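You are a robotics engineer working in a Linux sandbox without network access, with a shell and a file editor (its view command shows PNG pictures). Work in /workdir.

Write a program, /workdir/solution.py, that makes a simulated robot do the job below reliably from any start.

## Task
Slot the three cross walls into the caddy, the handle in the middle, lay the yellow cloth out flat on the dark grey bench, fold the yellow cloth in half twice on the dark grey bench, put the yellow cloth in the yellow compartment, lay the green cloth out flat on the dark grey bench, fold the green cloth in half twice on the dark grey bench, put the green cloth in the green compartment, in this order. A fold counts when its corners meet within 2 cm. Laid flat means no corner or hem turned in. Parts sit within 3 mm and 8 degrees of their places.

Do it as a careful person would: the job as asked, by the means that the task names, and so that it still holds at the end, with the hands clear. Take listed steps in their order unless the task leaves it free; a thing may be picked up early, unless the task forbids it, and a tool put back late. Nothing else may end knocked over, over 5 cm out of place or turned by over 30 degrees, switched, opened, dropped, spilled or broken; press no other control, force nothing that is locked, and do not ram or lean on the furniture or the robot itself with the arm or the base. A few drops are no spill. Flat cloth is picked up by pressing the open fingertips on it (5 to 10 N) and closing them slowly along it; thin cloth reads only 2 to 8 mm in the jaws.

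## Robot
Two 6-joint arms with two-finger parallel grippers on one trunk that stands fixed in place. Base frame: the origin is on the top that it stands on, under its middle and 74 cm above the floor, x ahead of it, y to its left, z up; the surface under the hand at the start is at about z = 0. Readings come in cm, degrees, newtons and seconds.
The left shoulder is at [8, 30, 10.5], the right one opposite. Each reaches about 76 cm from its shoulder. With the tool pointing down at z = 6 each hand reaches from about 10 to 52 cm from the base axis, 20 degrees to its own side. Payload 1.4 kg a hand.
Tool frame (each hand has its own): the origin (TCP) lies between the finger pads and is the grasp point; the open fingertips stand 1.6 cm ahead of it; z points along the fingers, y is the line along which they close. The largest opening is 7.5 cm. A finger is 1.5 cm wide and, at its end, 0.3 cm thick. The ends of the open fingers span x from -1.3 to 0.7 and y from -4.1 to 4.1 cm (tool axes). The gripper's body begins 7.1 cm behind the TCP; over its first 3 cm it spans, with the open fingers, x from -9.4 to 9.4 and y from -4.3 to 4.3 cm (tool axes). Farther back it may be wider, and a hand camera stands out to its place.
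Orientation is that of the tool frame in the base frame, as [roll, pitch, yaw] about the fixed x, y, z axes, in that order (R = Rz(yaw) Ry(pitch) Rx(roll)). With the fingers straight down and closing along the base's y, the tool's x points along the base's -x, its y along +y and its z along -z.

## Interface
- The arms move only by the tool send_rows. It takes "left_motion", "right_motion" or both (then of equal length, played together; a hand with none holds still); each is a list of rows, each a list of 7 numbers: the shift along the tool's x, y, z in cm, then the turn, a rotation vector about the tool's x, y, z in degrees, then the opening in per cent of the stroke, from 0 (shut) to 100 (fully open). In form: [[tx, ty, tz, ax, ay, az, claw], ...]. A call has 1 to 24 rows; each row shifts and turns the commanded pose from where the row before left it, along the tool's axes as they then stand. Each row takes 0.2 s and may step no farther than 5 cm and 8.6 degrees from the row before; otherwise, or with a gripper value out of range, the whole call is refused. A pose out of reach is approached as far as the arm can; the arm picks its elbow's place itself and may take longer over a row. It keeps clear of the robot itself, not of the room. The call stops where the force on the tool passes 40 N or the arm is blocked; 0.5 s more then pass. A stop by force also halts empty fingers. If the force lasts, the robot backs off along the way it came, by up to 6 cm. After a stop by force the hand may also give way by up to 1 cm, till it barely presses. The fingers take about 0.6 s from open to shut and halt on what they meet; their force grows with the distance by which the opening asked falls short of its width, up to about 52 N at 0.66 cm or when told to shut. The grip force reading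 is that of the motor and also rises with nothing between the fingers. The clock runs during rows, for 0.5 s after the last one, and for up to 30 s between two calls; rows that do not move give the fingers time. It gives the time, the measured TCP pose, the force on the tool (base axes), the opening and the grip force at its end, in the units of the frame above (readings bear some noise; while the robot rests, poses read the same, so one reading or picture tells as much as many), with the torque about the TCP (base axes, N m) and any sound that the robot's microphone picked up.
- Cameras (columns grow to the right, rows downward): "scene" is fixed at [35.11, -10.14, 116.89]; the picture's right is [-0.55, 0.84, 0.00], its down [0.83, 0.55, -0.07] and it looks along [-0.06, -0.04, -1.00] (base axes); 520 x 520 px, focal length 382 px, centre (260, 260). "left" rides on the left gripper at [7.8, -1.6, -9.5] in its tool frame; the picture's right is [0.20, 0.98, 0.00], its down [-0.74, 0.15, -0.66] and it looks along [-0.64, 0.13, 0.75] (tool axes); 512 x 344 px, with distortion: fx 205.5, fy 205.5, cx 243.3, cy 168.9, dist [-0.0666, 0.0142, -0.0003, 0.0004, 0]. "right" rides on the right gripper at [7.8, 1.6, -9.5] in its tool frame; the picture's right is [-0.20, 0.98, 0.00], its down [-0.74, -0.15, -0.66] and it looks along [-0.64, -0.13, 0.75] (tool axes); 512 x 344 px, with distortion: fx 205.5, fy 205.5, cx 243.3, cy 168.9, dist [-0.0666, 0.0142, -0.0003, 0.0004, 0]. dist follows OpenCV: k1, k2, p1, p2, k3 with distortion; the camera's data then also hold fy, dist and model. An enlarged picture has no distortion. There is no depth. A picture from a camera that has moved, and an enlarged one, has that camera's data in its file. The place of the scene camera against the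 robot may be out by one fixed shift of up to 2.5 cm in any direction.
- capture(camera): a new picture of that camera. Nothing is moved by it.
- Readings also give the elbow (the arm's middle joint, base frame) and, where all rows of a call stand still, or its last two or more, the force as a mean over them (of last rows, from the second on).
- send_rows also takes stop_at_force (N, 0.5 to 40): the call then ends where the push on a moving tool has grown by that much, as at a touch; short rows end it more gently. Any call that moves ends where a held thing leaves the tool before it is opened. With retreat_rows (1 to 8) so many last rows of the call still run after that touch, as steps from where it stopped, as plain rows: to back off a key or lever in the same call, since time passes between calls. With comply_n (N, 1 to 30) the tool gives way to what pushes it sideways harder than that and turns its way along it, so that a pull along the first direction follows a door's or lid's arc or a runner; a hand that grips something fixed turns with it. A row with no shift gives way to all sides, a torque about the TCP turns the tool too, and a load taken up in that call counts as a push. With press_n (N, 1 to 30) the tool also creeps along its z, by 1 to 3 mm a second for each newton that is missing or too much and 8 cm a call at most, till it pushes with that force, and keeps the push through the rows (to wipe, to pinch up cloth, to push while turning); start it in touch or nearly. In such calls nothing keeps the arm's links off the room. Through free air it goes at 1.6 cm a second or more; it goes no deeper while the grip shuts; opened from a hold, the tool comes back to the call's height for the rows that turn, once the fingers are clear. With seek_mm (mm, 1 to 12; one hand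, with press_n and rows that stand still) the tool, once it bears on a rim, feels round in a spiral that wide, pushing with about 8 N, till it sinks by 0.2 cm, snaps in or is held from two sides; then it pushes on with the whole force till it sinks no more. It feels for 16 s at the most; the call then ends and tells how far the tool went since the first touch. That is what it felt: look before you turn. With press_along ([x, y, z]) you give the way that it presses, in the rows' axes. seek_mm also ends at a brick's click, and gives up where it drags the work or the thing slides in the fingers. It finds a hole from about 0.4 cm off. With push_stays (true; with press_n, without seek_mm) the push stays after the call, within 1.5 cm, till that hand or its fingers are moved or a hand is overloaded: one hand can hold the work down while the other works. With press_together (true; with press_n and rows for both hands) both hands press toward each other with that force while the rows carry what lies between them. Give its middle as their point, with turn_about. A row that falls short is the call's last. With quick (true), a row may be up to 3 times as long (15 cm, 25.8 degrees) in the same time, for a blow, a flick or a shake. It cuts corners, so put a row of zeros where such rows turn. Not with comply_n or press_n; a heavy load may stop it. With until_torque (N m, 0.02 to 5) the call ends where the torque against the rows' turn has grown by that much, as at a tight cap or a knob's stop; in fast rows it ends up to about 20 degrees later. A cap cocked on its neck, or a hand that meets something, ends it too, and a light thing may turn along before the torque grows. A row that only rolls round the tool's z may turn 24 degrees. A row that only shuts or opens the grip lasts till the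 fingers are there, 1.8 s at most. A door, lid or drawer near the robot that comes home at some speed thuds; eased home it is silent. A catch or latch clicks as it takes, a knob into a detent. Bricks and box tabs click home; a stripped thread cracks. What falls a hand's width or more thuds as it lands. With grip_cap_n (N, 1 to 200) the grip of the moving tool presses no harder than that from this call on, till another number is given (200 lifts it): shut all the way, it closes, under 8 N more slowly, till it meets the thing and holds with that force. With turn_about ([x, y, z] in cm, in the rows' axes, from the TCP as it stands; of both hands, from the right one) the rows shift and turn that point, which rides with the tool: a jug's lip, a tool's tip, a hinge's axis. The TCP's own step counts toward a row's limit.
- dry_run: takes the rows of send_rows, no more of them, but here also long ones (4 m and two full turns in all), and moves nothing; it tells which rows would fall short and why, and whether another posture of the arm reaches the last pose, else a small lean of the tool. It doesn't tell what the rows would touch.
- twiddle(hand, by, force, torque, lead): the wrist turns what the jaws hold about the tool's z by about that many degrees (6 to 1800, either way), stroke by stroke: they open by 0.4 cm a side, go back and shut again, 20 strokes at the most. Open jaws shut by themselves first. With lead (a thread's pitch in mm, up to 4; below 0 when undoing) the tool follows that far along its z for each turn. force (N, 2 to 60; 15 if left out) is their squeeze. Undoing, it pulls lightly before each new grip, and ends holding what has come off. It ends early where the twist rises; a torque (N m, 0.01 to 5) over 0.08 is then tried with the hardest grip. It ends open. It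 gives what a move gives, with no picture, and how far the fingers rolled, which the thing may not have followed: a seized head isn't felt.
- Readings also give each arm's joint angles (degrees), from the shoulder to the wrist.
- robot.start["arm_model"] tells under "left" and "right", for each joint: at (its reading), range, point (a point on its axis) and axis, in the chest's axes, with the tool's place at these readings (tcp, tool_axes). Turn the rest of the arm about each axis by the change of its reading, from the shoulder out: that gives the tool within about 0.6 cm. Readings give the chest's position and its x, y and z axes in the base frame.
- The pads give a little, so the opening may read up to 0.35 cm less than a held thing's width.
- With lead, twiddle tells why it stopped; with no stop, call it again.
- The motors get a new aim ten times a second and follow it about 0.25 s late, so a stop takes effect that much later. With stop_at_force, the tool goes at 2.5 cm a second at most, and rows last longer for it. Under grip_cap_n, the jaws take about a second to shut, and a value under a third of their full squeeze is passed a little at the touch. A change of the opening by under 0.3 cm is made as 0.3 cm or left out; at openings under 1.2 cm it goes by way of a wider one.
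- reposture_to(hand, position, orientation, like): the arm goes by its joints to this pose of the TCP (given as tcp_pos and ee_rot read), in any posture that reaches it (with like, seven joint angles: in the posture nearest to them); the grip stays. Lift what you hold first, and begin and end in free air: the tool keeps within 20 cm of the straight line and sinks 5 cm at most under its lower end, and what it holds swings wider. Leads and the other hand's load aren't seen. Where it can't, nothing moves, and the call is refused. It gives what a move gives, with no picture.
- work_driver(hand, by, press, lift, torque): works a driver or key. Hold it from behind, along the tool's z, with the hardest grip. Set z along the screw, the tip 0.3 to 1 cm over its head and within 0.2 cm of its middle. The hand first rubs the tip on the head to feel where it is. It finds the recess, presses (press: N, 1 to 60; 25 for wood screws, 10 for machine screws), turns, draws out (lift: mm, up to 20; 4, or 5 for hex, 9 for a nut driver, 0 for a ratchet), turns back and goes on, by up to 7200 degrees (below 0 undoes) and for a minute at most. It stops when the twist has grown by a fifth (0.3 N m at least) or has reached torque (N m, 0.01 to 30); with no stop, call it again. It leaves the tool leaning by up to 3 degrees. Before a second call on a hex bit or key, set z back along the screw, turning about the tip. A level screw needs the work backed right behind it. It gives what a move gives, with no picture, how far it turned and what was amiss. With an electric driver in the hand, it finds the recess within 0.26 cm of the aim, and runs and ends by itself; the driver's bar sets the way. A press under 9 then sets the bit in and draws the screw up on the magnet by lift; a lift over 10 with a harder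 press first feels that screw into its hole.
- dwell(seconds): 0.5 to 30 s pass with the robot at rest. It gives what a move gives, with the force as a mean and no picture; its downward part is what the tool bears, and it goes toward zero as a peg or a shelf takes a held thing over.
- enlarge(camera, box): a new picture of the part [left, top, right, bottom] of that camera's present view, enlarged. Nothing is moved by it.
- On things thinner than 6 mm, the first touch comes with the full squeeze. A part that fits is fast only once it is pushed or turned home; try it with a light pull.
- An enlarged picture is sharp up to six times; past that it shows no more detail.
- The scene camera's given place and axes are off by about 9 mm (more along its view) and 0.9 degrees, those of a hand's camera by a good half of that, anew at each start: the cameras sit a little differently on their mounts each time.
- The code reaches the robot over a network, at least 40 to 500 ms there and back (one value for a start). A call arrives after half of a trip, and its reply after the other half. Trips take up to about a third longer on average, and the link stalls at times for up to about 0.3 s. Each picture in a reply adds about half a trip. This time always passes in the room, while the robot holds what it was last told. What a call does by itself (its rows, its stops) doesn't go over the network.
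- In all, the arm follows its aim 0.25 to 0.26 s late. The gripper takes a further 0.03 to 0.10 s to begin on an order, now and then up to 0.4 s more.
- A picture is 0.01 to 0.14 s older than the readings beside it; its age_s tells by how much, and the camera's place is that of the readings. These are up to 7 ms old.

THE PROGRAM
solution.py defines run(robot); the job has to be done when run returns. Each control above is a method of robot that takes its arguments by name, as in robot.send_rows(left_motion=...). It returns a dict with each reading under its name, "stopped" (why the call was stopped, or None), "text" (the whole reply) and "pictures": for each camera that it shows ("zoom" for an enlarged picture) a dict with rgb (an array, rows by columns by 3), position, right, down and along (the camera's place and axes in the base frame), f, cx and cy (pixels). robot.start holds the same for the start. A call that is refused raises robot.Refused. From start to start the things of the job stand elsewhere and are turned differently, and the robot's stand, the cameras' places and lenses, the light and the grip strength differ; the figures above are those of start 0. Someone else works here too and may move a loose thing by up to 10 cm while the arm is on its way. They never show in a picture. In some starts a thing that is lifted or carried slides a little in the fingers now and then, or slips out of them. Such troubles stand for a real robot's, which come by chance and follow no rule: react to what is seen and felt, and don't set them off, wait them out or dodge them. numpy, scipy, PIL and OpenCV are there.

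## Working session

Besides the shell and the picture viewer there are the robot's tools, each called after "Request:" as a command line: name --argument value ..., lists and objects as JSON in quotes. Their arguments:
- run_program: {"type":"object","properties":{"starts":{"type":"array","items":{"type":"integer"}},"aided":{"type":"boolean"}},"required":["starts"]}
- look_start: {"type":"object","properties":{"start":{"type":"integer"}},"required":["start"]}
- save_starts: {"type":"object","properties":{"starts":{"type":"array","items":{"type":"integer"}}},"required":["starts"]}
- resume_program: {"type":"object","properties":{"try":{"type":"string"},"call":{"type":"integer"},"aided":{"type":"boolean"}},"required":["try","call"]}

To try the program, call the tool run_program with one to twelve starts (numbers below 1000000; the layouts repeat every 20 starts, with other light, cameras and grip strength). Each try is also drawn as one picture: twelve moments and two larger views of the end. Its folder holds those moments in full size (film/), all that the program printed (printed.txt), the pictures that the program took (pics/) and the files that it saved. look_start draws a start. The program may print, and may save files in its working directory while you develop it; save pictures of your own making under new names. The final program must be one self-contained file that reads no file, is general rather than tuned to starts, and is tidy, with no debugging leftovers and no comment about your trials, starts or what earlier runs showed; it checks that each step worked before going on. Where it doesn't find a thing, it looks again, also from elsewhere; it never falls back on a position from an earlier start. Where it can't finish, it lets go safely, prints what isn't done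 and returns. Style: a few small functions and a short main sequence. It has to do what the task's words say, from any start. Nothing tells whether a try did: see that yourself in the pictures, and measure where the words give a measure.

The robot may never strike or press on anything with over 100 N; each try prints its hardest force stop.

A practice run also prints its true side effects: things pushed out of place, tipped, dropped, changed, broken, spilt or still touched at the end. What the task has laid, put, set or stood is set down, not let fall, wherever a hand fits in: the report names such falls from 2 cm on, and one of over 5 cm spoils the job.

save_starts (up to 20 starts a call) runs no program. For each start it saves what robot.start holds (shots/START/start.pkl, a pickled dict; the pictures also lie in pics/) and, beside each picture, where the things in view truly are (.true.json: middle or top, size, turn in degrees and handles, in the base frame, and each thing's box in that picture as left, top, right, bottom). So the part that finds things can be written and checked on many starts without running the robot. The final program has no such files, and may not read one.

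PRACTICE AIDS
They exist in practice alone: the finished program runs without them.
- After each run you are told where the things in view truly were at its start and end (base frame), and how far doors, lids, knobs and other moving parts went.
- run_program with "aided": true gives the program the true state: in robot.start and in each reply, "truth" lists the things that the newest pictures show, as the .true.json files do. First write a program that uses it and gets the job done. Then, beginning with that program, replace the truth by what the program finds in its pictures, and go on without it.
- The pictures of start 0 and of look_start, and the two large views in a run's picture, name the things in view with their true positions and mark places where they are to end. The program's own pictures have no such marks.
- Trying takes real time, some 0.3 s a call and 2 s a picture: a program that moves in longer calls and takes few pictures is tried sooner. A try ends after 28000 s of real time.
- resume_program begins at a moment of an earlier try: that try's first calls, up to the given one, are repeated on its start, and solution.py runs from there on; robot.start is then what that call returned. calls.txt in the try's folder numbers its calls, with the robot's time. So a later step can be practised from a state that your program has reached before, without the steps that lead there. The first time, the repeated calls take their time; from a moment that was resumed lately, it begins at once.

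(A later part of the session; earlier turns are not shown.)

```bash
cd /workdir && cat src/a_head.py src/b_arm.py src/c_view.py
```

```text
"""Slot the cross walls into the caddy, then fold both cloths twice and put each in its compartment.

Lengths are in cm and angles in degrees, in the robot's base frame.
"""
import contextlib
import copy
import itertools

import cv2
import numpy as np
from scipy import ndimage, optimize
from scipy.spatial.transform import Rotation

X, Y, UP = np.eye(3)


class Trouble(Exception):
    """A step that cannot be done or did not work."""


class Stopped(Trouble):
    """A move that the robot cut short."""


class Lost(Trouble):
    """A thing that is not where it was thought to be."""


class Slipped(Stopped):
    """A held thing left the fingers."""


def unit(v):
    return np.asarray(v, float) / max(np.linalg.norm(v), 1e-9)


def heading(deg):
    return np.array([np.cos(np.radians(deg)), np.sin(np.radians(deg)), 0.])


def bearing(v):
    return np.degrees(np.arctan2(v[1], v[0]))


def wrap(deg, period=360):
    return (deg + period / 2) % period - period / 2


def at(p, z=0.):
    return np.array([p[0], p[1], z], float)


def dist(p, q):
    return float(np.hypot(p[0] - q[0], p[1] - q[1]))


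def turn(vector):
    return Rotation.from_rotvec(vector, degrees=True).as_matrix()


def turn_of(matrix):
    return Rotation.from_matrix(matrix).as_rotvec(degrees=True)


def tool(yaw, lean=0.):
    """Tool axes with the fingers leaning by `lean` toward `yaw`, the camera behind them."""
    c, s = np.cos(np.radians(lean)), np.sin(np.radians(lean))
    ahead = heading(yaw)
    return np.column_stack([-c * ahead - s * UP, np.cross(UP, ahead), s * ahead - c * UP])


ORIGIN = np.zeros(3), np.eye(3)


def carried(pose, start, end):
    """Where a pose (point, axes) gets to when it rides along from pose `start` to pose `end`."""
    twist = end[1] @ start[1].T
    return end[0] + twist @ (pose[0] - start[0]), twist @ pose[1]


def raised(pose, by):
    return pose[0] + by * UP, pose[1]


class Placed:
    """Something with an `origin` and `axes`."""

    @property
    def pose(self):
        return self.origin, self.axes

    def placed(self, origin, axes):
        other = copy.copy(self)
        other.origin, other.axes = np.array(origin, float), axes
        return other

    def carried(self, start, end):
        return self.placed(*carried(self.pose, start, end))


# ---------------------------------------------------------------- arms

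LINKS = np.array([26.4, 25.22, 7.4])
SHOULDER, HAND, HAND_OFFSET, TIP, STROKE, ELBOW_BEND = 2., 16.63, 4.4, 1.6, 7.5, 13.77
JOINT_LOW = np.array([-145, -88, ELBOW_BEND, -88, -88, -118])
JOINT_HIGH = np.array([145, 118, 175, 88, 88, 118])
GIVE = np.array([.41, .41, .41, 3.3, 3.3, 3.3])  # degrees that a joint yields to 1 N cm per degree
SAG = np.array([[0, 0, 0], [.13, .08, .03], [0, .06, .02], [0, 0, .25], [0, 0, 0], [0, 0, 0]])


def link_angles(q):
    return np.radians([q[1], q[1] + q[2] - ELBOW_BEND, q[1] + q[2] + q[3]])


def forward(base, q):
    """The fingertip point and tool axes at these joint angles."""
    angles = link_angles(q)
    wrist = base + (SHOULDER + LINKS @ np.sin(angles)) * heading(q[0]) + LINKS @ np.cos(angles) * UP
    axes = turn(q[0] * UP) @ Rotation.from_euler('YXZ', [q[1] + q[2] + q[3], -q[4], q[5]], degrees=True).as_matrix()
    return wrist + axes @ [HAND_OFFSET, 0, HAND + TIP], axes


def inverse(base, tip, axes):
    """The joint angles for a pose; a point too far away gives a straight elbow."""
    upper, fore, link = LINKS
    z, wrist = axes[:, 2], tip - axes @ [HAND_OFFSET, 0, HAND + TIP] - base
    out = unit(at(wrist))
    pitch = np.arctan2(z @ out, z[2]) % (2 * np.pi)
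    a, b = wrist @ out - SHOULDER - link * np.sin(pitch), wrist[2] - link * np.cos(pitch)
    elbow = np.arccos(np.clip((a * a + b * b - upper ** 2 - fore ** 2) / (2 * upper * fore), -1, 1))
    shoulder = np.arctan2(a, b) - np.arctan2(fore * np.sin(elbow), upper + fore * np.cos(elbow))
    x = np.cos(pitch) * out - np.sin(pitch) * UP
    q = np.degrees([np.arctan2(out[1], out[0]), shoulder, elbow, pitch - shoulder - elbow,
                    np.arcsin(z[1] * out[0] - z[0] * out[1]), np.arctan2(-axes[:, 1] @ x, axes[:, 0] @ x)])
    return q + [0, 0, ELBOW_BEND, -ELBOW_BEND, 0, 0]


def trailing(q, side):
    """How far each joint stays behind its command: by its load, and by its friction in the way it turns."""
    reach = LINKS @ np.sin(link_angles(q))
    return (np.array([.12 * side, -.13 - .006 * reach, -.04, 0, .007 * q[4], .14 * side]),
            np.array([.33, .1 + .029 * reach, .92, .95, .95, .82]))


class Arm:
    """One arm. A pose is (fingertip point, tool axes) as it truly is, once `error` has been measured."""

    def __init__(self, robot, name):
        self.robot, self.name, self.reply = robot, name, robot.start
        self.side = 1 if name == 'left' else -1
        self.base = np.array([6., 30. * self.side, 10.5])
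        self.error = np.zeros(15)  # joint offsets, shift of the base, shift and turn of the camera
        self.opening, self.push = self.width, 0.  # push: the force with which it is to bear down
        self.eye = View(robot.start['pictures'][name]).carried(self.reading, ORIGIN)
        self.anchor()

    def read(self, what):
        return np.array(self.reply[f'{self.name}_{what}'])

    @property
    def width(self):
        return float(self.read('gripper_width'))

    @property
    def reading(self):
        axes = Rotation.from_euler('xyz', self.read('ee_rot'), degrees=True).as_matrix()
        return self.read('tcp_pos') + TIP * axes[:, 2], axes

    @property
    def pose(self):
        return self.true(self.reading)

    def true(self, reading):
        q = inverse(self.base, *reading)
        return forward(self.base + self.error[6:9], q + self.error[:6] + SAG @ np.sin(link_angles(q)))

    def joints(self, tip, axes):
        """What the joints read at a true pose."""
        q = inverse(self.base + self.error[6:9], tip, axes)
        return q - self.error[:6] - SAG @ np.sin(link_angles(q))

    def margin(self, tip, axes):
        """Degrees left to the nearest joint limit."""
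        q = self.joints(tip, axes)
        return min((q - JOINT_LOW).min(), (JOINT_HIGH - q).min(), q[2] - ELBOW_BEND - 10)

    def anchor(self):
        """Make the commanded pose a known one: the present pose."""
        tip, axes = self.command = self.reading
        self.aim, self.lead, self.push = self.pose, np.zeros(6), 0.
        try:
            self.reply = self.robot.reposture_to(
                hand=self.name, position=(tip - TIP * axes[:, 2]).tolist(),
                orientation=Rotation.from_matrix(axes).as_euler('xyz', degrees=True).tolist())
        except self.robot.Refused:
            pass

    def attitude(self, tip, axes):
        """The tool's lean outward, lean sideways and roll, as seen from the arm's base."""
        local = turn([0, -180, 0]) @ turn(-bearing(tip - self.base) * UP) @ axes
        return Rotation.from_matrix(local).as_euler('YXZ', degrees=True) * [-1, 1, 1]

    def reaching(self, tip, attitude):
        """The pose with this attitude, leant farther out and rolled back where the joints need it."""
        out, side, roll = attitude
        while out < 80:
            axes = turn(bearing(tip - self.base) * UP) @ Rotation.from_euler(
                'YXZ', [180 - out, side, roll], degrees=True).as_matrix()
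            q = self.joints(tip, axes)
            if abs(q[5]) > JOINT_HIGH[5] - 2 and abs(roll) > 1:
                roll -= np.sign(roll)
            elif q[3] > JOINT_HIGH[3] - 2 or q[2] < ELBOW_BEND + 12:
                out += .5
            elif self.margin(tip, axes) > 1.9:
                return tip, axes
            else:
                break
        raise Trouble(f'the {self.name} hand cannot reach {tip.round(1)}')

    def between(self, start, end, count):
        """Poses and openings along the straight line between two stops."""
        a, b = self.attitude(*start[:2]), self.attitude(*end[:2])
        return [(*self.reaching(start[0] + t * (end[0] - start[0]), a + t * (b - a)), start[2] + t * (end[2] - start[2]))
                for t in np.arange(1, count + 1) / count]

    def row(self, q):
        """The row that takes the commanded pose to these joint readings."""
        (p, a), (r, b) = self.command, forward(self.base, np.clip(q, JOINT_LOW + .5, JOINT_HIGH - .5))
        self.command = r, b
        shift = a.T @ (r - TIP * b[:, 2] - p + TIP * a[:, 2])
        return [*shift.round(5).tolist(), *turn_of(a.T @ b).round(5).tolist(), float(np.clip(100 * self.opening / STROKE, 0, 100))]

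    def rows(self, poses):
        """Rows through the poses; each joint is led by its dead band in the way it turns."""
        rows, last = [], self.joints(*self.aim)
        for tip, axes, self.opening in poses:
            q = self.joints(tip, axes)
            load, band = trailing(q, self.side)
            self.lead = self.lead + np.clip(np.clip(self.lead + 8 * (q - last), -band, band) - self.lead, -1, 1)
            rise = np.array([forward(self.base, q + step)[0][2] - forward(self.base, q - step)[0][2] for step in np.eye(6) / 2])
            rows.append(self.row(q + load + self.lead - self.push * GIVE * rise))
            last, self.aim = q, (tip, axes)
        return rows

    def move(self, *stops, **how):
        drive({self: stops}, **how)

    def route(self, tip, axes, height, opening=None):
        """Stops that lead up to `height`, round the arm's base and down to the pose."""
        start = self.aim[0]
        ends = np.array([[dist(p, self.base), bearing(p - self.base), *self.attitude(p, a)]
                         for p, a in (self.aim, (tip, axes))])
        stops = [(at(start, max(start[2], height)),)]
        for t in np.linspace(0, 1, max(4, int(np.ptp(ends[:, 1]) / 20)))[1:]:
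            radius, angle, *attitude = ends[0] + t * (ends[1] - ends[0])
            z = max(height, start[2] + t * (tip[2] - start[2]))
            stops.append((*self.reaching(at(self.base + radius * heading(angle), z), attitude), opening))
        return stops + [(tip, axes)]


def send(rows, grip_cap_n=200, **options):
    """Play rows for one arm or both; a stop leaves the commanded pose unknown, so it is set anew."""
    arms = list(rows)
    for i in range(0, len(rows[arms[0]]), 24):
        reply = arms[0].robot.send_rows(**{a.name + '_motion': rows[a][i:i + 24] for a in arms}, grip_cap_n=grip_cap_n, **options)
        for arm in arms:
            arm.reply = reply
        if reply['stopped'] or 'out of reach' in reply['text']:
            arrived = not reply['stopped'] and all(len(rows[a]) <= i + 24 and np.linalg.norm(a.pose[0] - a.aim[0]) < 1.5 for a in arms)
            for arm in arms:
                arm.opening = rows[arm][-1 if arrived else i][6] * STROKE / 100
                arm.anchor()
            if arrived:
                return
            why = str(reply['stopped'] or 'a pose was out of reach')
            raise (Slipped if 'left the tool' in why else Stopped)(why)


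def drive(plans, step=3.4, spin=6., grip=2.5, **options):
    """Move arms together through stops (tip, axes, opening); None keeps what was before."""
    paths = {arm: [(*arm.aim, arm.opening)] for arm in plans}
    for stops in itertools.zip_longest(*plans.values(), fillvalue=()):
        ends = {arm: tuple(old if new is None else new for old, new in zip(paths[arm][-1], (*stop, None, None, None)))
                for arm, stop in zip(plans, stops)}
        count = 1
        while True:
            legs = {arm: arm.between(paths[arm][-1], ends[arm], count) for arm in plans}
            need = max(max(np.linalg.norm(b[0] - a[0]) / step, np.linalg.norm(turn_of(a[1].T @ b[1])) / spin,
                           abs(b[2] - a[2]) / grip)
                       for arm in plans for a, b in zip(paths[arm][-1:] + legs[arm], legs[arm]))
            if need <= 1.001 or count > 150:
                break
            count = int(np.ceil(count * need - .001))
        for arm in plans:
            paths[arm] += legs[arm]
    send({arm: arm.rows(paths[arm][1:]) for arm in plans}, **options)


def settle(*arms, within=.15, tries=3):
    """Work the arms, in free air, up to the poses they were aimed at."""
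    for _ in range(tries):
        rows = {}
        for arm in arms:
            off, twist = arm.aim[0] - arm.pose[0], turn_of(arm.aim[1] @ arm.pose[1].T)
            if np.linalg.norm(off) < within and np.linalg.norm(twist) < 4 * within:
                continue
            goal, now, start = arm.joints(*arm.aim), arm.joints(*arm.pose), inverse(arm.base, *arm.command)
            load, band = trailing(goal, arm.side)
            lag, way = start - now - load, np.sign(goal - now)
            arm.lead = np.where(abs(goal - now) > .12, way * np.clip(way * lag, band, 2.2 * band), .5 * lag)
            rows[arm] = [arm.row(start + t * (goal + load + arm.lead - start)) for t in (.5, 1, 1)]
        if not rows:
            return
        send(rows)


# ---------------------------------------------------------------- cameras


class View(Placed):
    """A picture and its camera."""

    def __init__(self, picture):
        self.rgb = np.ascontiguousarray(picture['rgb'], np.uint8)
        self.origin = np.array(picture['position'], float)
        self.axes = Rotation.from_matrix(np.column_stack([picture[k] for k in ('right', 'down', 'along')])).as_matrix()
        self.focal = np.array([picture['f'], picture.get('fy', picture['f'])], float)
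        self.centre = np.array([picture['cx'], picture['cy']], float) - .5
        self.lens = np.array(picture.get('dist', np.zeros(5)), float)
        self.size = np.array(self.rgb.shape[1::-1])

    def bend(self, q):
        """Lens distortion of normalised picture points."""
        k1, k2, p1, p2, k3 = self.lens
        x, y = q[..., 0], q[..., 1]
        r = np.minimum(x * x + y * y, 4)
        return np.stack([x * k + 2 * p1 * x * y + p2 * (r + 2 * x * x), y * k + p1 * (r + 2 * y * y) + 2 * p2 * x * y], -1)

    def pixels(self, points):
        local = (np.asarray(points) - self.origin) @ self.axes
        return self.centre + self.focal * self.bend(local[..., :2] / np.maximum(local[..., 2:], 1e-3))

    def rays(self, pixels):
        goal = q = (np.asarray(pixels) - self.centre) / self.focal
        for _ in range(12):
            q = q + goal - self.bend(q)
        return np.concatenate([q, np.ones_like(q[..., :1])], -1) @ self.axes.T

    def ground(self, pixels, z=0.):
        rays = self.rays(pixels)
        return self.origin + rays * (z - self.origin[2]) / rays[..., 2:]

    def holds(self, pixels, border=1):
        return ((pixels >= border) & (pixels <= self.size - 1 - border)).all(-1)

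    def sample(self, points, image=None):
        """The colours (or the values of `image`) seen at a two-dimensional array of points."""
        pixels = np.clip(self.pixels(points), -9, 9999).astype(np.float32)
        return cv2.remap(self.rgb if image is None else image, pixels[..., 0], pixels[..., 1], cv2.INTER_LINEAR)


def true_eye(arm):
    """The hand's camera as it truly sits on the tool."""
    return arm.eye.carried(ORIGIN, (arm.error[9:12], turn(arm.error[12:])))


def reading_of(arm, view):
    """What the arm read when its camera took this picture."""
    return carried(ORIGIN, arm.eye.pose, view.pose)


def mounted(arm, view):
    """A hand camera's picture, with the camera where it truly was."""
    return view.placed(*true_eye(arm).carried(ORIGIN, arm.true(reading_of(arm, view))).pose)


def capture(robot, camera):
    return View(robot.capture(camera=camera)['pictures'][camera])


def enlarge(robot, camera, view, points):
    """A new picture of the part of `view` that holds the points."""
    pixels = view.pixels(points).reshape(-1, 2)
    half = np.clip((np.ptp(pixels, axis=0) / view.size).max() / 2, 1 / 12, 1 / 2) * view.size
    middle = np.clip((pixels.min(0) + pixels.max(0)) / 2, half, view.size - half)
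    box = [int(round(v)) for v in (*(middle - half), *(middle + half))]
    return View(robot.enlarge(camera=camera, box=box)['pictures']['zoom'])


def look(arm, points=None):
    """A new picture from the hand, enlarged round the points."""
    if points is None:
        return mounted(arm, capture(arm.robot, arm.name))
    eye = true_eye(arm).carried(ORIGIN, arm.pose)
    return enlarge(arm.robot, arm.name, eye, points).carried(arm.eye.carried(ORIGIN, arm.reading).pose, eye.pose)


def viewpoint(arm, points, merit, leans=(10, 25, 40), clear=0.):
    """A pose on the arm's own side from which its camera shows the points, along a line of sight of high `merit`."""
    middle, found = points.mean(0), []
    for radius, angle, height in itertools.product(range(20, 51, 5), range(-110, 111, 10), (11, 18)):
        tip = at(arm.base + radius * heading(angle), height)
        if tip[1] * arm.side < 11 or dist(tip, (0, 0)) < 22 or min(dist(tip, p) for p in points) < clear:
            continue
        for lean, skew in itertools.product(leans, (-50, -25, 0, 25, 50)):
            pose = tip, tool(bearing(middle - tip) + skew, lean)
            view = arm.eye.carried(ORIGIN, pose)
            pixels, way = view.pixels(points), middle - view.origin
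            shown = view.holds(pixels, 10) & (pixels[:, 1] < np.clip(abs(pixels[:, 0] - view.centre[0]) + 90, 125, 230))
            if dist(view.origin, arm.base) > 13:
                found.append((shown.mean() + merit(unit(way)) - np.linalg.norm(way) / 100, len(found), pose))
    return next(pose for _, _, pose in sorted(found, reverse=True) if arm.margin(*pose) > 6)
```

Request:
run_program --starts '[132,133,134,135,136,137,138,139,140,141,142,143]' --aided true

```text
start 132: the program ran to its end; ended at 921 s after 562 calls; force stops 0; side effects: none; picture: runs/079_start132/film.png
truly, at the start (base frame, cm): end wall middle [31.0, -28.2, 2.3], turned -157.0 degrees; handle wall middle [29.8, -25.2, 3.6], turned -157.0 degrees; end wall middle [28.6, -22.3, 2.3], turned -157.0 degrees; yellow cloth middle [34.8, -60.8, 0.1], its own corners [[50.5, -73.8, 0.1], [48.0, -45.9, 0.1], [19.7, -48.5, 0.1], [22.5, -75.9, 0.3]], 100% lying open; dark grey bench top [13.5, -29.0, 0.0], turned 90.0 degrees; yellow compartment top [35.4, 5.5, 0.5], turned 90.0 degrees; green cloth middle [12.9, -63.9, 1.2], its own corners [[7.0, -74.7, 0.2], [21.0, -71.8, 0.1], [21.6, -55.2, 0.1], [2.6, -53.2, 0.1]], 43% lying open; green compartment top [16.6, 5.5, 0.5], turned 90.0 degrees; wall rest middle [29.8, -25.2, 0.8], turned 113.0 degrees; cloth caddy middle [26.0, 5.5, 2.0], turned 90.0 degrees
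truly, at the end (base frame, cm): end wall middle [44.8, 5.5, 2.3], turned -90.0 degrees; handle wall middle [26.0, 5.5, 3.6], turned -90.0 degrees; end wall middle [7.2, 5.6, 2.3], turned -90.0 degrees; yellow cloth middle [35.4, 4.3, 0.8], its own corners [[42.5, -3.1, 0.7], [41.4, -2.8, 1.2], [41.0, -1.7, 1.9], [42.0, -2.2, 0.6]], 27% lying open; dark grey bench top [13.5, -29.0, 0.0], turned 90.0 degrees; yellow compartment top [35.3, 5.5, 0.5], turned 90.0 degrees; green cloth middle [29.3, -24.0, 0.4], its own corners [[36.5, -31.2, 0.1], [36.2, -31.0, 0.2], [35.2, -30.9, 0.6], [34.5, -29.8, 1.4]], 27% lying open; green compartment top [16.5, 5.5, 0.5], turned 90.0 degrees; cloth caddy middle [25.9, 5.5, 2.0], turned 90.0 degrees; wall rest middle [-10.3, -41.0, 0.8], turned -91.0 degrees

start 133: the program ran to its end; ended at 1183 s after 706 calls; force stops 0; side effects: none; picture: runs/079_start133/film.png
truly, at the start (base frame, cm): end wall middle [30.5, -18.9, 2.3], turned -151.0 degrees; handle wall middle [29.0, -16.1, 3.6], turned -151.0 degrees; end wall middle [27.4, -13.2, 2.3], turned -151.0 degrees; yellow cloth middle [39.6, -58.9, 0.1], its own corners [[54.4, -73.1, 0.1], [53.8, -45.0, 0.1], [25.4, -45.5, 0.1], [26.1, -72.8, 0.3]], 100% lying open; dark grey bench top [18.5, -29.0, 0.0], turned 90.0 degrees; yellow compartment top [40.4, 5.5, 0.5], turned 90.0 degrees; green cloth middle [17.9, -63.9, 1.2], its own corners [[12.0, -74.7, 0.2], [26.0, -71.8, 0.1], [26.5, -55.1, 0.1], [7.6, -53.2, 0.1]], 43% lying open; green compartment top [21.6, 5.5, 0.5], turned 90.0 degrees; wall rest middle [29.0, -16.1, 0.8], turned 119.0 degrees; cloth caddy middle [31.0, 5.5, 2.0], turned 90.0 degrees
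truly, at the end (base frame, cm): end wall middle [49.8, 5.7, 2.3], turned -90.0 degrees; handle wall middle [31.0, 5.6, 3.6], turned -90.0 degrees; end wall middle [12.2, 5.4, 2.3], turned -90.0 degrees; yellow cloth middle [40.1, 5.3, 0.9], its own corners [[46.7, -2.2, 0.7], [46.5, -2.0, 1.2], [46.2, -1.0, 2.0], [46.0, -1.3, 0.6]], 27% lying open; dark grey bench top [18.5, -29.0, 0.0], turned 90.0 degrees; yellow compartment top [40.4, 5.7, 0.5], turned 90.0 degrees; green cloth middle [29.7, -20.3, 0.3], its own corners [[22.4, -35.5, 0.1], [40.2, -33.0, 0.1], [37.8, -5.7, 0.1], [18.3, -11.7, 2.0]], 77% lying open; green compartment top [21.6, 5.6, 0.5], turned 90.0 degrees; cloth caddy middle [31.0, 5.6, 2.0], turned 90.0 degrees; wall rest middle [-10.8, -40.6, 0.8], turned -91.0 degrees

start 134: the program ran to its end; ended at 892 s after 513 calls; force stops 0; side effects: none; picture: runs/079_start134/film.png
truly, at the start (base frame, cm): end wall middle [27.7, -18.9, 2.3], turned -152.0 degrees; handle wall middle [26.2, -16.1, 3.6], turned -152.0 degrees; end wall middle [24.7, -13.3, 2.3], turned -152.0 degrees; yellow cloth middle [38.1, -68.7, 0.0], its own corners [[53.0, -83.0, -0.1], [52.4, -54.8, 0.1], [24.0, -55.0, 0.1], [24.7, -83.1, 0.3]], 100% lying open; yellow compartment top [35.4, 5.5, 0.5], turned 90.0 degrees; green cloth middle [13.0, -62.0, 0.1], its own corners [[28.6, -75.5, 0.1], [26.6, -47.4, 0.1], [-1.8, -49.0, 0.1], [0.3, -77.1, 0.1]], 100% lying open; green compartment top [16.6, 5.5, 0.5], turned 90.0 degrees; wall rest middle [26.2, -16.1, 0.8], turned 118.0 degrees; cloth caddy middle [26.0, 5.5, 2.0], turned 90.0 degrees
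truly, at the end (base frame, cm): end wall middle [44.6, 5.5, 2.3], turned -90.0 degrees; handle wall middle [25.9, 5.7, 3.6], turned -90.0 degrees; end wall middle [7.0, 5.7, 2.3], turned -90.0 degrees; yellow cloth middle [35.2, 5.5, 0.9], its own corners [[43.0, -1.5, 0.7], [40.9, -2.0, 1.7], [41.2, -0.7, 1.6], [41.5, -1.1, 0.6]], 28% lying open; dark grey bench top [13.5, -29.0, 0.0], turned 90.0 degrees; yellow compartment top [35.3, 5.6, 0.5], turned 90.0 degrees; green cloth middle [16.4, 5.7, 0.9], its own corners [[23.7, -1.1, 0.7], [23.3, -1.1, 1.2], [22.7, -0.3, 1.8], [22.9, -0.4, 0.6]], 28% lying open; green compartment top [16.5, 5.6, 0.5], turned 90.0 degrees; cloth caddy middle [25.9, 5.6, 2.0], turned 90.0 degrees; wall rest middle [25.9, -16.4, 0.8], turned 117.0 degrees; wipes carton middle [-13.0, 24.0, 5.5], turned 86.0 degrees

start 135: the program ran to its end; ended at 779 s after 431 calls; force stops 0; side effects: none; picture: runs/079_start135/film.png
truly, at the start (base frame, cm): end wall middle [33.8, -19.9, 2.3], turned -171.0 degrees; handle wall middle [33.3, -16.8, 3.6], turned -171.0 degrees; end wall middle [32.8, -13.6, 2.3], turned -171.0 degrees; yellow cloth middle [41.2, -69.5, 0.1], its own corners [[56.9, -82.9, 0.1], [54.7, -54.8, 0.1], [26.4, -56.6, 0.1], [28.6, -84.6, 0.3]], 100% lying open; dark grey bench top [18.5, -29.0, 0.0], turned 90.0 degrees; yellow compartment top [40.4, 5.5, 0.5], turned 90.0 degrees; green cloth middle [10.8, -62.6, 0.0], its own corners [[18.2, -81.9, 0.1], [29.6, -56.2, 0.1], [3.9, -44.2, 0.1], [-7.5, -70.0, 0.1]], 100% lying open; green compartment top [21.6, 5.5, 0.5], turned 90.0 degrees; wall rest middle [33.3, -16.8, 0.8], turned 99.0 degrees; cloth caddy middle [31.0, 5.5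, 2.0], turned 90.0 degrees
truly, at the end (base frame, cm): end wall middle [49.8, 5.9, 2.3], turned -90.0 degrees; handle wall middle [31.0, 5.6, 3.6], turned -90.0 degrees; end wall middle [12.2, 5.6, 2.3], turned -90.0 degrees; yellow cloth middle [41.4, 5.9, 0.8], its own corners [[48.4, -1.2, 0.7], [47.8, -1.3, 0.8], [47.7, -0.5, 0.9], [47.8, -0.6, 0.6]], 27% lying open; dark grey bench top [18.5, -29.0, 0.0], turned 90.0 degrees; yellow compartment top [40.4, 5.8, 0.5], turned 90.0 degrees; green cloth middle [21.5, 5.4, 0.9], its own corners [[28.7, -1.3, 0.7], [28.4, -1.4, 0.7], [27.6, -0.5, 1.0], [27.9, -0.8, 0.6]], 27% lying open; green compartment top [21.6, 5.6, 0.5], turned 90.0 degrees; cloth caddy middle [31.0, 5.7, 2.0], turned 90.0 degrees; wipes carton middle [-8.0, 24.0, 5.5], turned 86.0 degrees; wall rest middle [33.4, -16.5, 0.8], turned 99.0 degrees

start 136: the program ran to its end; ended at 865 s after 484 calls; force stops 0; side effects: none; picture: runs/079_start136/film.png
truly, at the start (base frame, cm): end wall middle [33.1, -17.7, 2.3], turned 162.0 degrees; handle wall middle [34.1, -14.7, 3.6], turned 162.0 degrees; end wall middle [35.0, -11.6, 2.3], turned 162.0 degrees; yellow cloth middle [38.7, -65.3, 0.0], its own corners [[51.7, -81.3, 0.1], [54.7, -53.3, 0.1], [26.5, -49.9, 0.1], [23.6, -77.9, 0.1]], 100% lying open; dark grey bench top [18.5, -29.0, 0.0], turned 90.0 degrees; yellow compartment top [40.4, 5.5, 0.5], turned 90.0 degrees; green cloth middle [13.8, -69.7, 0.1], its own corners [[27.8, -84.9, 0.1], [29.0, -56.7, 0.1], [0.7, -55.1, 0.1], [-0.5, -83.2, 0.1]], 100% lying open; green compartment top [21.6, 5.5, 0.5], turned 90.0 degrees; wall rest middle [34.1, -14.7, 0.8], turned 72.0 degrees; cloth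 caddy middle [31.0, 5.5, 2.0], turned 90.0 degrees
truly, at the end (base frame, cm): end wall middle [49.8, 5.4, 2.3], turned -90.0 degrees; handle wall middle [31.0, 5.6, 3.6], turned -90.0 degrees; end wall middle [12.2, 5.5, 2.3], turned -90.0 degrees; yellow cloth middle [40.5, 5.2, 0.9], its own corners [[47.2, -2.2, 0.8], [46.8, -2.0, 1.3], [46.6, -1.3, 1.8], [46.7, -1.2, 0.6]], 27% lying open; dark grey bench top [18.5, -29.0, 0.0], turned 90.0 degrees; yellow compartment top [40.4, 5.5, 0.5], turned 90.0 degrees; green cloth middle [21.3, 5.5, 0.9], its own corners [[28.2, -1.6, 0.7], [27.6, -1.6, 1.3], [27.2, -0.8, 1.9], [27.7, -0.8, 0.6]], 27% lying open; green compartment top [21.6, 5.5, 0.5], turned 90.0 degrees; cloth caddy middle [31.0, 5.5, 2.0], turned 90.0 degrees; wipes carton middle [-8.0, 24.0, 5.5], turned 86.0 degrees; wall rest middle [33.9, -14.8, 0.8], turned -96.0 degrees

start 137: the program ran to its end; ended at 739 s after 436 calls; force stops 0; side effects: none; picture: runs/079_start137/film.png
truly, at the start (base frame, cm): end wall middle [24.5, -17.5, 2.3], turned 176.0 degrees; handle wall middle [24.7, -14.3, 3.6], turned 176.0 degrees; end wall middle [24.9, -11.1, 2.3], turned 176.0 degrees; yellow cloth middle [39.9, -69.3, 0.1], its own corners [[56.5, -81.5, 0.1], [52.3, -53.7, 0.1], [24.2, -57.5, 0.1], [28.4, -85.3, 0.3]], 100% lying open; yellow compartment top [40.4, 5.5, 0.5], turned 90.0 degrees; green cloth middle [14.5, -60.7, 0.1], its own corners [[29.5, -74.9, 0.2], [28.7, -46.7, 0.1], [0.4, -47.1, 0.1], [1.2, -75.2, 0.1]], 100% lying open; green compartment top [21.6, 5.5, 0.5], turned 90.0 degrees; wall rest middle [24.7, -14.3, 0.8], turned 86.0 degrees; cloth caddy middle [31.0, 5.5, 2.0], turned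 90.0 degrees
truly, at the end (base frame, cm): end wall middle [50.0, 5.5, 2.3], turned -90.0 degrees; handle wall middle [31.2, 5.6, 3.6], turned -90.0 degrees; end wall middle [12.4, 5.4, 2.3], turned -90.0 degrees; yellow cloth middle [40.8, 5.1, 0.8], its own corners [[47.5, -2.5, 0.7], [47.0, -2.1, 1.4], [47.2, -0.9, 1.3], [46.7, -1.9, 0.6]], 28% lying open; dark grey bench top [18.5, -29.0, 0.0], turned 90.0 degrees; yellow compartment top [40.6, 5.5, 0.5], turned 90.0 degrees; green cloth middle [21.4, 5.4, 0.9], its own corners [[28.5, -1.8, 0.7], [27.5, -1.9, 1.4], [27.4, -0.7, 1.9], [28.0, -0.8, 0.6]], 27% lying open; green compartment top [21.8, 5.5, 0.5], turned 90.0 degrees; cloth caddy middle [31.2, 5.5, 2.0], turned 90.0 degrees; wipes carton middle [-8.0, 24.0, 5.5], turned 86.0 degrees; wall rest middle [25.4, -14.3, 0.8], turned 86.0 degrees

start 138: the program ran to its end; ended at 932 s after 514 calls; force stops 0; side effects: none; picture: runs/079_start138/film.png
truly, at the start (base frame, cm): end wall middle [25.7, -16.9, 2.3], turned -172.0 degrees; handle wall middle [25.2, -13.7, 3.6], turned -172.0 degrees; end wall middle [24.8, -10.5, 2.3], turned -172.0 degrees; yellow cloth middle [35.4, -58.3, 0.0], its own corners [[46.9, -75.4, 0.1], [52.4, -47.8, 0.1], [24.6, -41.8, 0.1], [19.2, -69.4, 0.1]], 100% lying open; yellow compartment top [35.4, 5.5, 0.5], turned 90.0 degrees; green cloth middle [8.0, -67.5, 0.1], its own corners [[22.6, -82.1, 0.1], [22.6, -54.0, 0.2], [-5.7, -53.4, 0.1], [-5.8, -81.6, 0.1]], 100% lying open; green compartment top [16.6, 5.5, 0.5], turned 90.0 degrees; wall rest middle [25.2, -13.7, 0.8], turned 98.0 degrees; cloth caddy middle [26.0, 5.5, 2.0], turned 90.0 degrees
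truly, at the end (base frame, cm): end wall middle [44.8, 5.6, 2.3], turned -90.0 degrees; handle wall middle [25.9, 5.5, 3.6], turned -90.0 degrees; end wall middle [7.1, 5.6, 2.3], turned -90.0 degrees; yellow cloth middle [35.3, 4.9, 0.9], its own corners [[41.7, -2.6, 0.7], [41.6, -2.5, 0.9], [41.5, -1.6, 1.3], [41.0, -1.8, 0.6]], 28% lying open; dark grey bench top [13.5, -29.0, 0.0], turned 90.0 degrees; yellow compartment top [35.3, 5.5, 0.5], turned 90.0 degrees; green cloth middle [30.1, -23.0, 0.4], its own corners [[38.4, -28.9, 0.2], [35.8, -30.4, 1.5], [35.9, -28.9, 1.4], [36.9, -28.9, 0.1]], 29% lying open; green compartment top [16.5, 5.5, 0.5], turned 90.0 degrees; cloth caddy middle [25.9, 5.5, 2.0], turned 90.0 degrees; wall rest middle [-9.9, -40.5, 0.8], turned -91.0 degrees

start 139: the program ran to its end; ended at 1017 s after 578 calls; force stops 0; side effects: none; picture: runs/079_start139/film.png
truly, at the start (base frame, cm): end wall middle [27.3, -24.2, 2.3], turned 147.0 degrees; handle wall middle [29.1, -21.5, 3.6], turned 147.0 degrees; end wall middle [30.8, -18.9, 2.3], turned 147.0 degrees; yellow cloth middle [33.5, -59.9, 0.0], its own corners [[46.8, -75.7, 0.1], [49.2, -47.6, 0.1], [21.0, -44.7, 0.1], [18.6, -72.8, 0.1]], 100% lying open; dark grey bench top [13.5, -29.0, 0.0], turned 90.0 degrees; yellow compartment top [35.4, 5.5, 0.5], turned 90.0 degrees; green cloth middle [7.6, -60.8, 0.1], its own corners [[23.3, -74.2, 0.1], [21.1, -46.1, 0.2], [-7.2, -47.9, 0.1], [-5.0, -76.0, 0.1]], 100% lying open; green compartment top [16.6, 5.5, 0.5], turned 90.0 degrees; wall rest middle [29.1, -21.5, 0.8], turned 57.0 degrees; cloth caddy middle [26.0, 5.5, 2.0], turned 90.0 degrees
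truly, at the end (base frame, cm): end wall middle [44.7, 5.5, 2.3], turned -90.0 degrees; handle wall middle [25.9, 5.7, 3.6], turned -90.0 degrees; end wall middle [7.1, 5.6, 2.3], turned -90.0 degrees; yellow cloth middle [34.6, 5.5, 0.9], its own corners [[41.0, -2.1, 0.8], [40.6, -1.9, 1.3], [40.3, -1.1, 2.1], [40.4, -1.3, 0.6]], 27% lying open; dark grey bench top [13.5, -29.0, 0.0], turned 90.0 degrees; yellow compartment top [35.3, 5.5, 0.5], turned 90.0 degrees; green cloth middle [30.3, -21.9, 0.4], its own corners [[36.4, -27.0, 0.1], [36.9, -29.3, 0.1], [36.8, -28.8, 0.2], [35.6, -26.2, 0.1]], 30% lying open; green compartment top [16.5, 5.6, 0.5], turned 90.0 degrees; cloth caddy middle [25.9, 5.6, 2.0], turned 90.0 degrees; wall rest middle [-10.0, -40.4, 0.8], turned -121.0 degrees; wipes carton middle [-13.0, 24.0, 5.5], turned 86.0 degrees

start 140: the program ran to its end; ended at 747 s after 471 calls; force stops 0; side effects: none; picture: runs/079_start140/film.png
truly, at the start (base frame, cm): end wall middle [27.3, -18.4, 2.3], turned 165.0 degrees; handle wall middle [28.1, -15.3, 3.6], turned 165.0 degrees; end wall middle [28.9, -12.2, 2.3], turned 165.0 degrees; yellow cloth middle [43.2, -65.6, 0.0], its own corners [[59.5, -76.8, -2.7], [54.6, -49.3, 0.1], [26.7, -54.8, 0.1], [32.8, -82.3, 0.3]], 100% lying open; dark grey bench top [18.5, -29.0, 0.0], turned 90.0 degrees; yellow compartment top [40.4, 5.5, 0.5], turned 90.0 degrees; green cloth middle [15.8, -65.2, 0.1], its own corners [[25.3, -83.5, 0.1], [33.9, -56.8, 0.1], [7.1, -47.6, 0.1], [-1.6, -74.4, 0.1]], 100% lying open; green compartment top [21.6, 5.5, 0.5], turned 90.0 degrees; wall rest middle [28.1, -15.3, 0.8], turned 75.0 degrees; cloth caddy middle [31.0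, 5.5, 2.0], turned 90.0 degrees
truly, at the end (base frame, cm): end wall middle [48.7, 6.5, 2.3], turned -89.0 degrees; handle wall middle [29.9, 6.5, 3.6], turned -90.0 degrees; end wall middle [11.1, 6.4, 2.3], turned -89.0 degrees; yellow cloth middle [30.5, -22.9, 0.2], its own corners [[41.5, -36.4, 0.1], [40.9, -11.0, 0.1], [21.8, -10.2, 0.2], [23.9, -36.5, 0.2]], 81% lying open; dark grey bench top [18.5, -29.0, 0.0], turned 90.0 degrees; yellow compartment top [39.3, 6.5, 0.5], turned 90.0 degrees; green cloth middle [15.8, -65.1, 0.0], its own corners [[25.3, -83.5, 0.1], [33.8, -56.7, 0.1], [7.1, -47.6, 0.1], [-1.6, -74.4, 0.1]], 100% lying open; green compartment top [20.5, 6.3, 0.5], turned 90.0 degrees; cloth caddy middle [29.9, 6.4, 2.0], turned 90.0 degrees; wall rest middle [-9.6, -39.6, 0.8], turned -122.0 degrees

start 141: the program ran to its end; ended at 850 s after 509 calls; force stops 0; side effects: none; picture: runs/079_start141/film.png
truly, at the start (base frame, cm): end wall middle [19.2, -18.5, 2.3], turned 155.0 degrees; handle wall middle [20.5, -15.6, 3.6], turned 155.0 degrees; end wall middle [21.9, -12.7, 2.3], turned 155.0 degrees; yellow cloth middle [38.9, -61.6, 0.0], its own corners [[54.2, -75.4, 0.1], [52.8, -47.3, 0.1], [24.5, -48.3, 0.1], [25.8, -76.4, 0.1]], 100% lying open; dark grey bench top [18.5, -29.0, 0.0], turned 90.0 degrees; yellow compartment top [40.4, 5.5, 0.5], turned 90.0 degrees; green cloth middle [13.1, -65.6, 0.1], its own corners [[29.8, -77.7, 0.1], [25.4, -49.9, 0.2], [-2.7, -53.9, 0.1], [1.7, -81.7, 0.1]], 100% lying open; green compartment top [21.6, 5.5, 0.5], turned 90.0 degrees; wall rest middle [20.5, -15.6, 0.8], turned 65.0 degrees; cloth caddy middle [31.0, 5.5, 2.0], turned 90.0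 degrees
truly, at the end (base frame, cm): end wall middle [49.5, 6.0, 2.3], turned -89.0 degrees; handle wall middle [30.7, 5.9, 3.6], turned -89.0 degrees; end wall middle [11.9, 5.6, 2.3], turned -90.0 degrees; yellow cloth middle [40.0, 5.6, 0.8], its own corners [[47.3, -1.2, 0.7], [46.5, -1.3, 0.8], [46.4, -0.5, 1.2], [46.5, -0.6, 0.6]], 28% lying open; dark grey bench top [18.5, -29.0, 0.0], turned 90.0 degrees; yellow compartment top [40.1, 5.9, 0.5], turned 91.0 degrees; green cloth middle [21.5, 5.5, 0.9], its own corners [[30.2, -1.0, 0.6], [27.2, -2.0, 1.3], [27.1, -0.3, 1.9], [28.5, -0.7, 0.6]], 29% lying open; green compartment top [21.3, 5.7, 0.5], turned 91.0 degrees; cloth caddy middle [30.7, 5.8, 2.0], turned 91.0 degrees; wall rest middle [20.1, -17.0, 0.8], turned -96.0 degrees; wipes carton middle [-8.0, 24.0, 5.5], turned 86.0 degrees

start 142: the program ran to its end; ended at 943 s after 454 calls; force stops 0; side effects: none; picture: runs/079_start142/film.png
truly, at the start (base frame, cm): end wall middle [29.9, -26.4, 2.3], turned 157.0 degrees; handle wall middle [31.1, -23.4, 3.6], turned 157.0 degrees; end wall middle [32.3, -20.5, 2.3], turned 157.0 degrees; yellow cloth middle [36.7, -59.3, 0.1], its own corners [[49.9, -75.1, 0.1], [52.5, -47.1, 0.1], [24.3, -44.0, 0.1], [21.7, -72.0, 0.3]], 100% lying open; dark grey bench top [13.5, -29.0, 0.0], turned 90.0 degrees; yellow compartment top [35.4, 5.5, 0.5], turned 90.0 degrees; green cloth middle [6.9, -61.0, 0.0], its own corners [[19.7, -77.2, 0.1], [23.0, -49.2, 0.1], [-5.1, -45.4, 0.1], [-8.4, -73.4, 0.1]], 100% lying open; green compartment top [16.6, 5.5, 0.5], turned 90.0 degrees; wall rest middle [31.1, -23.4, 0.8], turned 67.0 degrees; cloth caddy middle [26.0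, 5.5, 2.0], turned 90.0 degrees
truly, at the end (base frame, cm): end wall middle [44.7, 5.6, 2.3], turned -90.0 degrees; handle wall middle [25.9, 5.3, 3.6], turned -90.0 degrees; end wall middle [7.2, 5.5, 2.3], turned -90.0 degrees; yellow cloth middle [35.2, 5.4, 0.9], its own corners [[42.1, -1.7, 0.7], [42.0, -1.5, 1.0], [41.4, -0.9, 1.6], [41.6, -0.8, 0.6]], 27% lying open; dark grey bench top [13.5, -29.0, 0.0], turned 90.0 degrees; yellow compartment top [35.3, 5.5, 0.5], turned 90.0 degrees; green cloth middle [16.3, 5.3, 0.9], its own corners [[22.8, -2.1, 0.7], [22.9, -1.9, 1.3], [22.7, -0.9, 2.1], [22.1, -1.1, 0.6]], 27% lying open; green compartment top [16.5, 5.4, 0.5], turned 90.0 degrees; cloth caddy middle [25.9, 5.4, 2.0], turned 90.0 degrees; wall rest middle [31.0, -23.6, 0.8], turned 66.0 degrees

start 143: the program ran to its end; ended at 339 s after 264 calls; force stops 0; side effects: caddy end1 is still touched; picture: runs/079_start143/film.png
truly, at the start (base frame, cm): end wall middle [26.5, -19.2, 2.3], turned 162.0 degrees; handle wall middle [27.4, -16.2, 3.6], turned 162.0 degrees; end wall middle [28.4, -13.1, 2.3], turned 162.0 degrees; yellow cloth middle [43.9, -64.1, 0.0], its own corners [[55.8, -81.0, 0.1], [58.3, -53.3, -3.7], [32.8, -47.8, 0.1], [27.9, -75.6, 0.1]], 100% lying open; dark grey bench top [18.5, -29.0, 0.0], turned 90.0 degrees; yellow compartment top [40.4, 5.5, 0.5], turned 90.0 degrees; green cloth middle [14.5, -67.4, 0.0], its own corners [[28.9, -82.1, 0.1], [29.3, -54.0, 0.1], [0.9, -53.2, 0.1], [0.6, -81.3, 0.1]], 100% lying open; green compartment top [21.6, 5.5, 0.5], turned 90.0 degrees; wall rest middle [27.4, -16.2, 0.8], turned 72.0 degrees; cloth caddy middle [31.0, 5.5, 2.0],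 turned 90.0 degrees
truly, at the end (base frame, cm): end wall middle [50.0, 5.2, 2.3], turned -93.0 degrees; handle wall middle [31.3, 6.2, 3.6], turned -93.0 degrees; end wall middle [13.2, 8.9, 9.6], turned -93.0 degrees; yellow cloth middle [43.9, -64.1, 0.0], its own corners [[55.8, -81.0, 0.1], [58.3, -53.3, -3.7], [32.8, -47.8, 0.1], [27.9, -75.6, 0.1]], 100% lying open; dark grey bench top [18.5, -29.0, 0.0], turned 90.0 degrees; yellow compartment top [40.6, 5.8, 0.5], turned 87.0 degrees; green cloth middle [14.5, -67.4, 0.0], its own corners [[28.9, -82.1, 0.1], [29.3, -54.0, 0.1], [0.9, -53.2, 0.1], [0.6, -81.3, 0.1]], 100% lying open; green compartment top [21.9, 6.8, 0.5], turned 87.0 degrees; cloth caddy middle [31.3, 6.3, 2.0], turned 87.0 degrees; wipes carton middle [-8.0, 24.0, 5.5], turned 86.0 degrees; wall rest middle [27.5, -15.9, 0.8], turned 71.0 degrees
```

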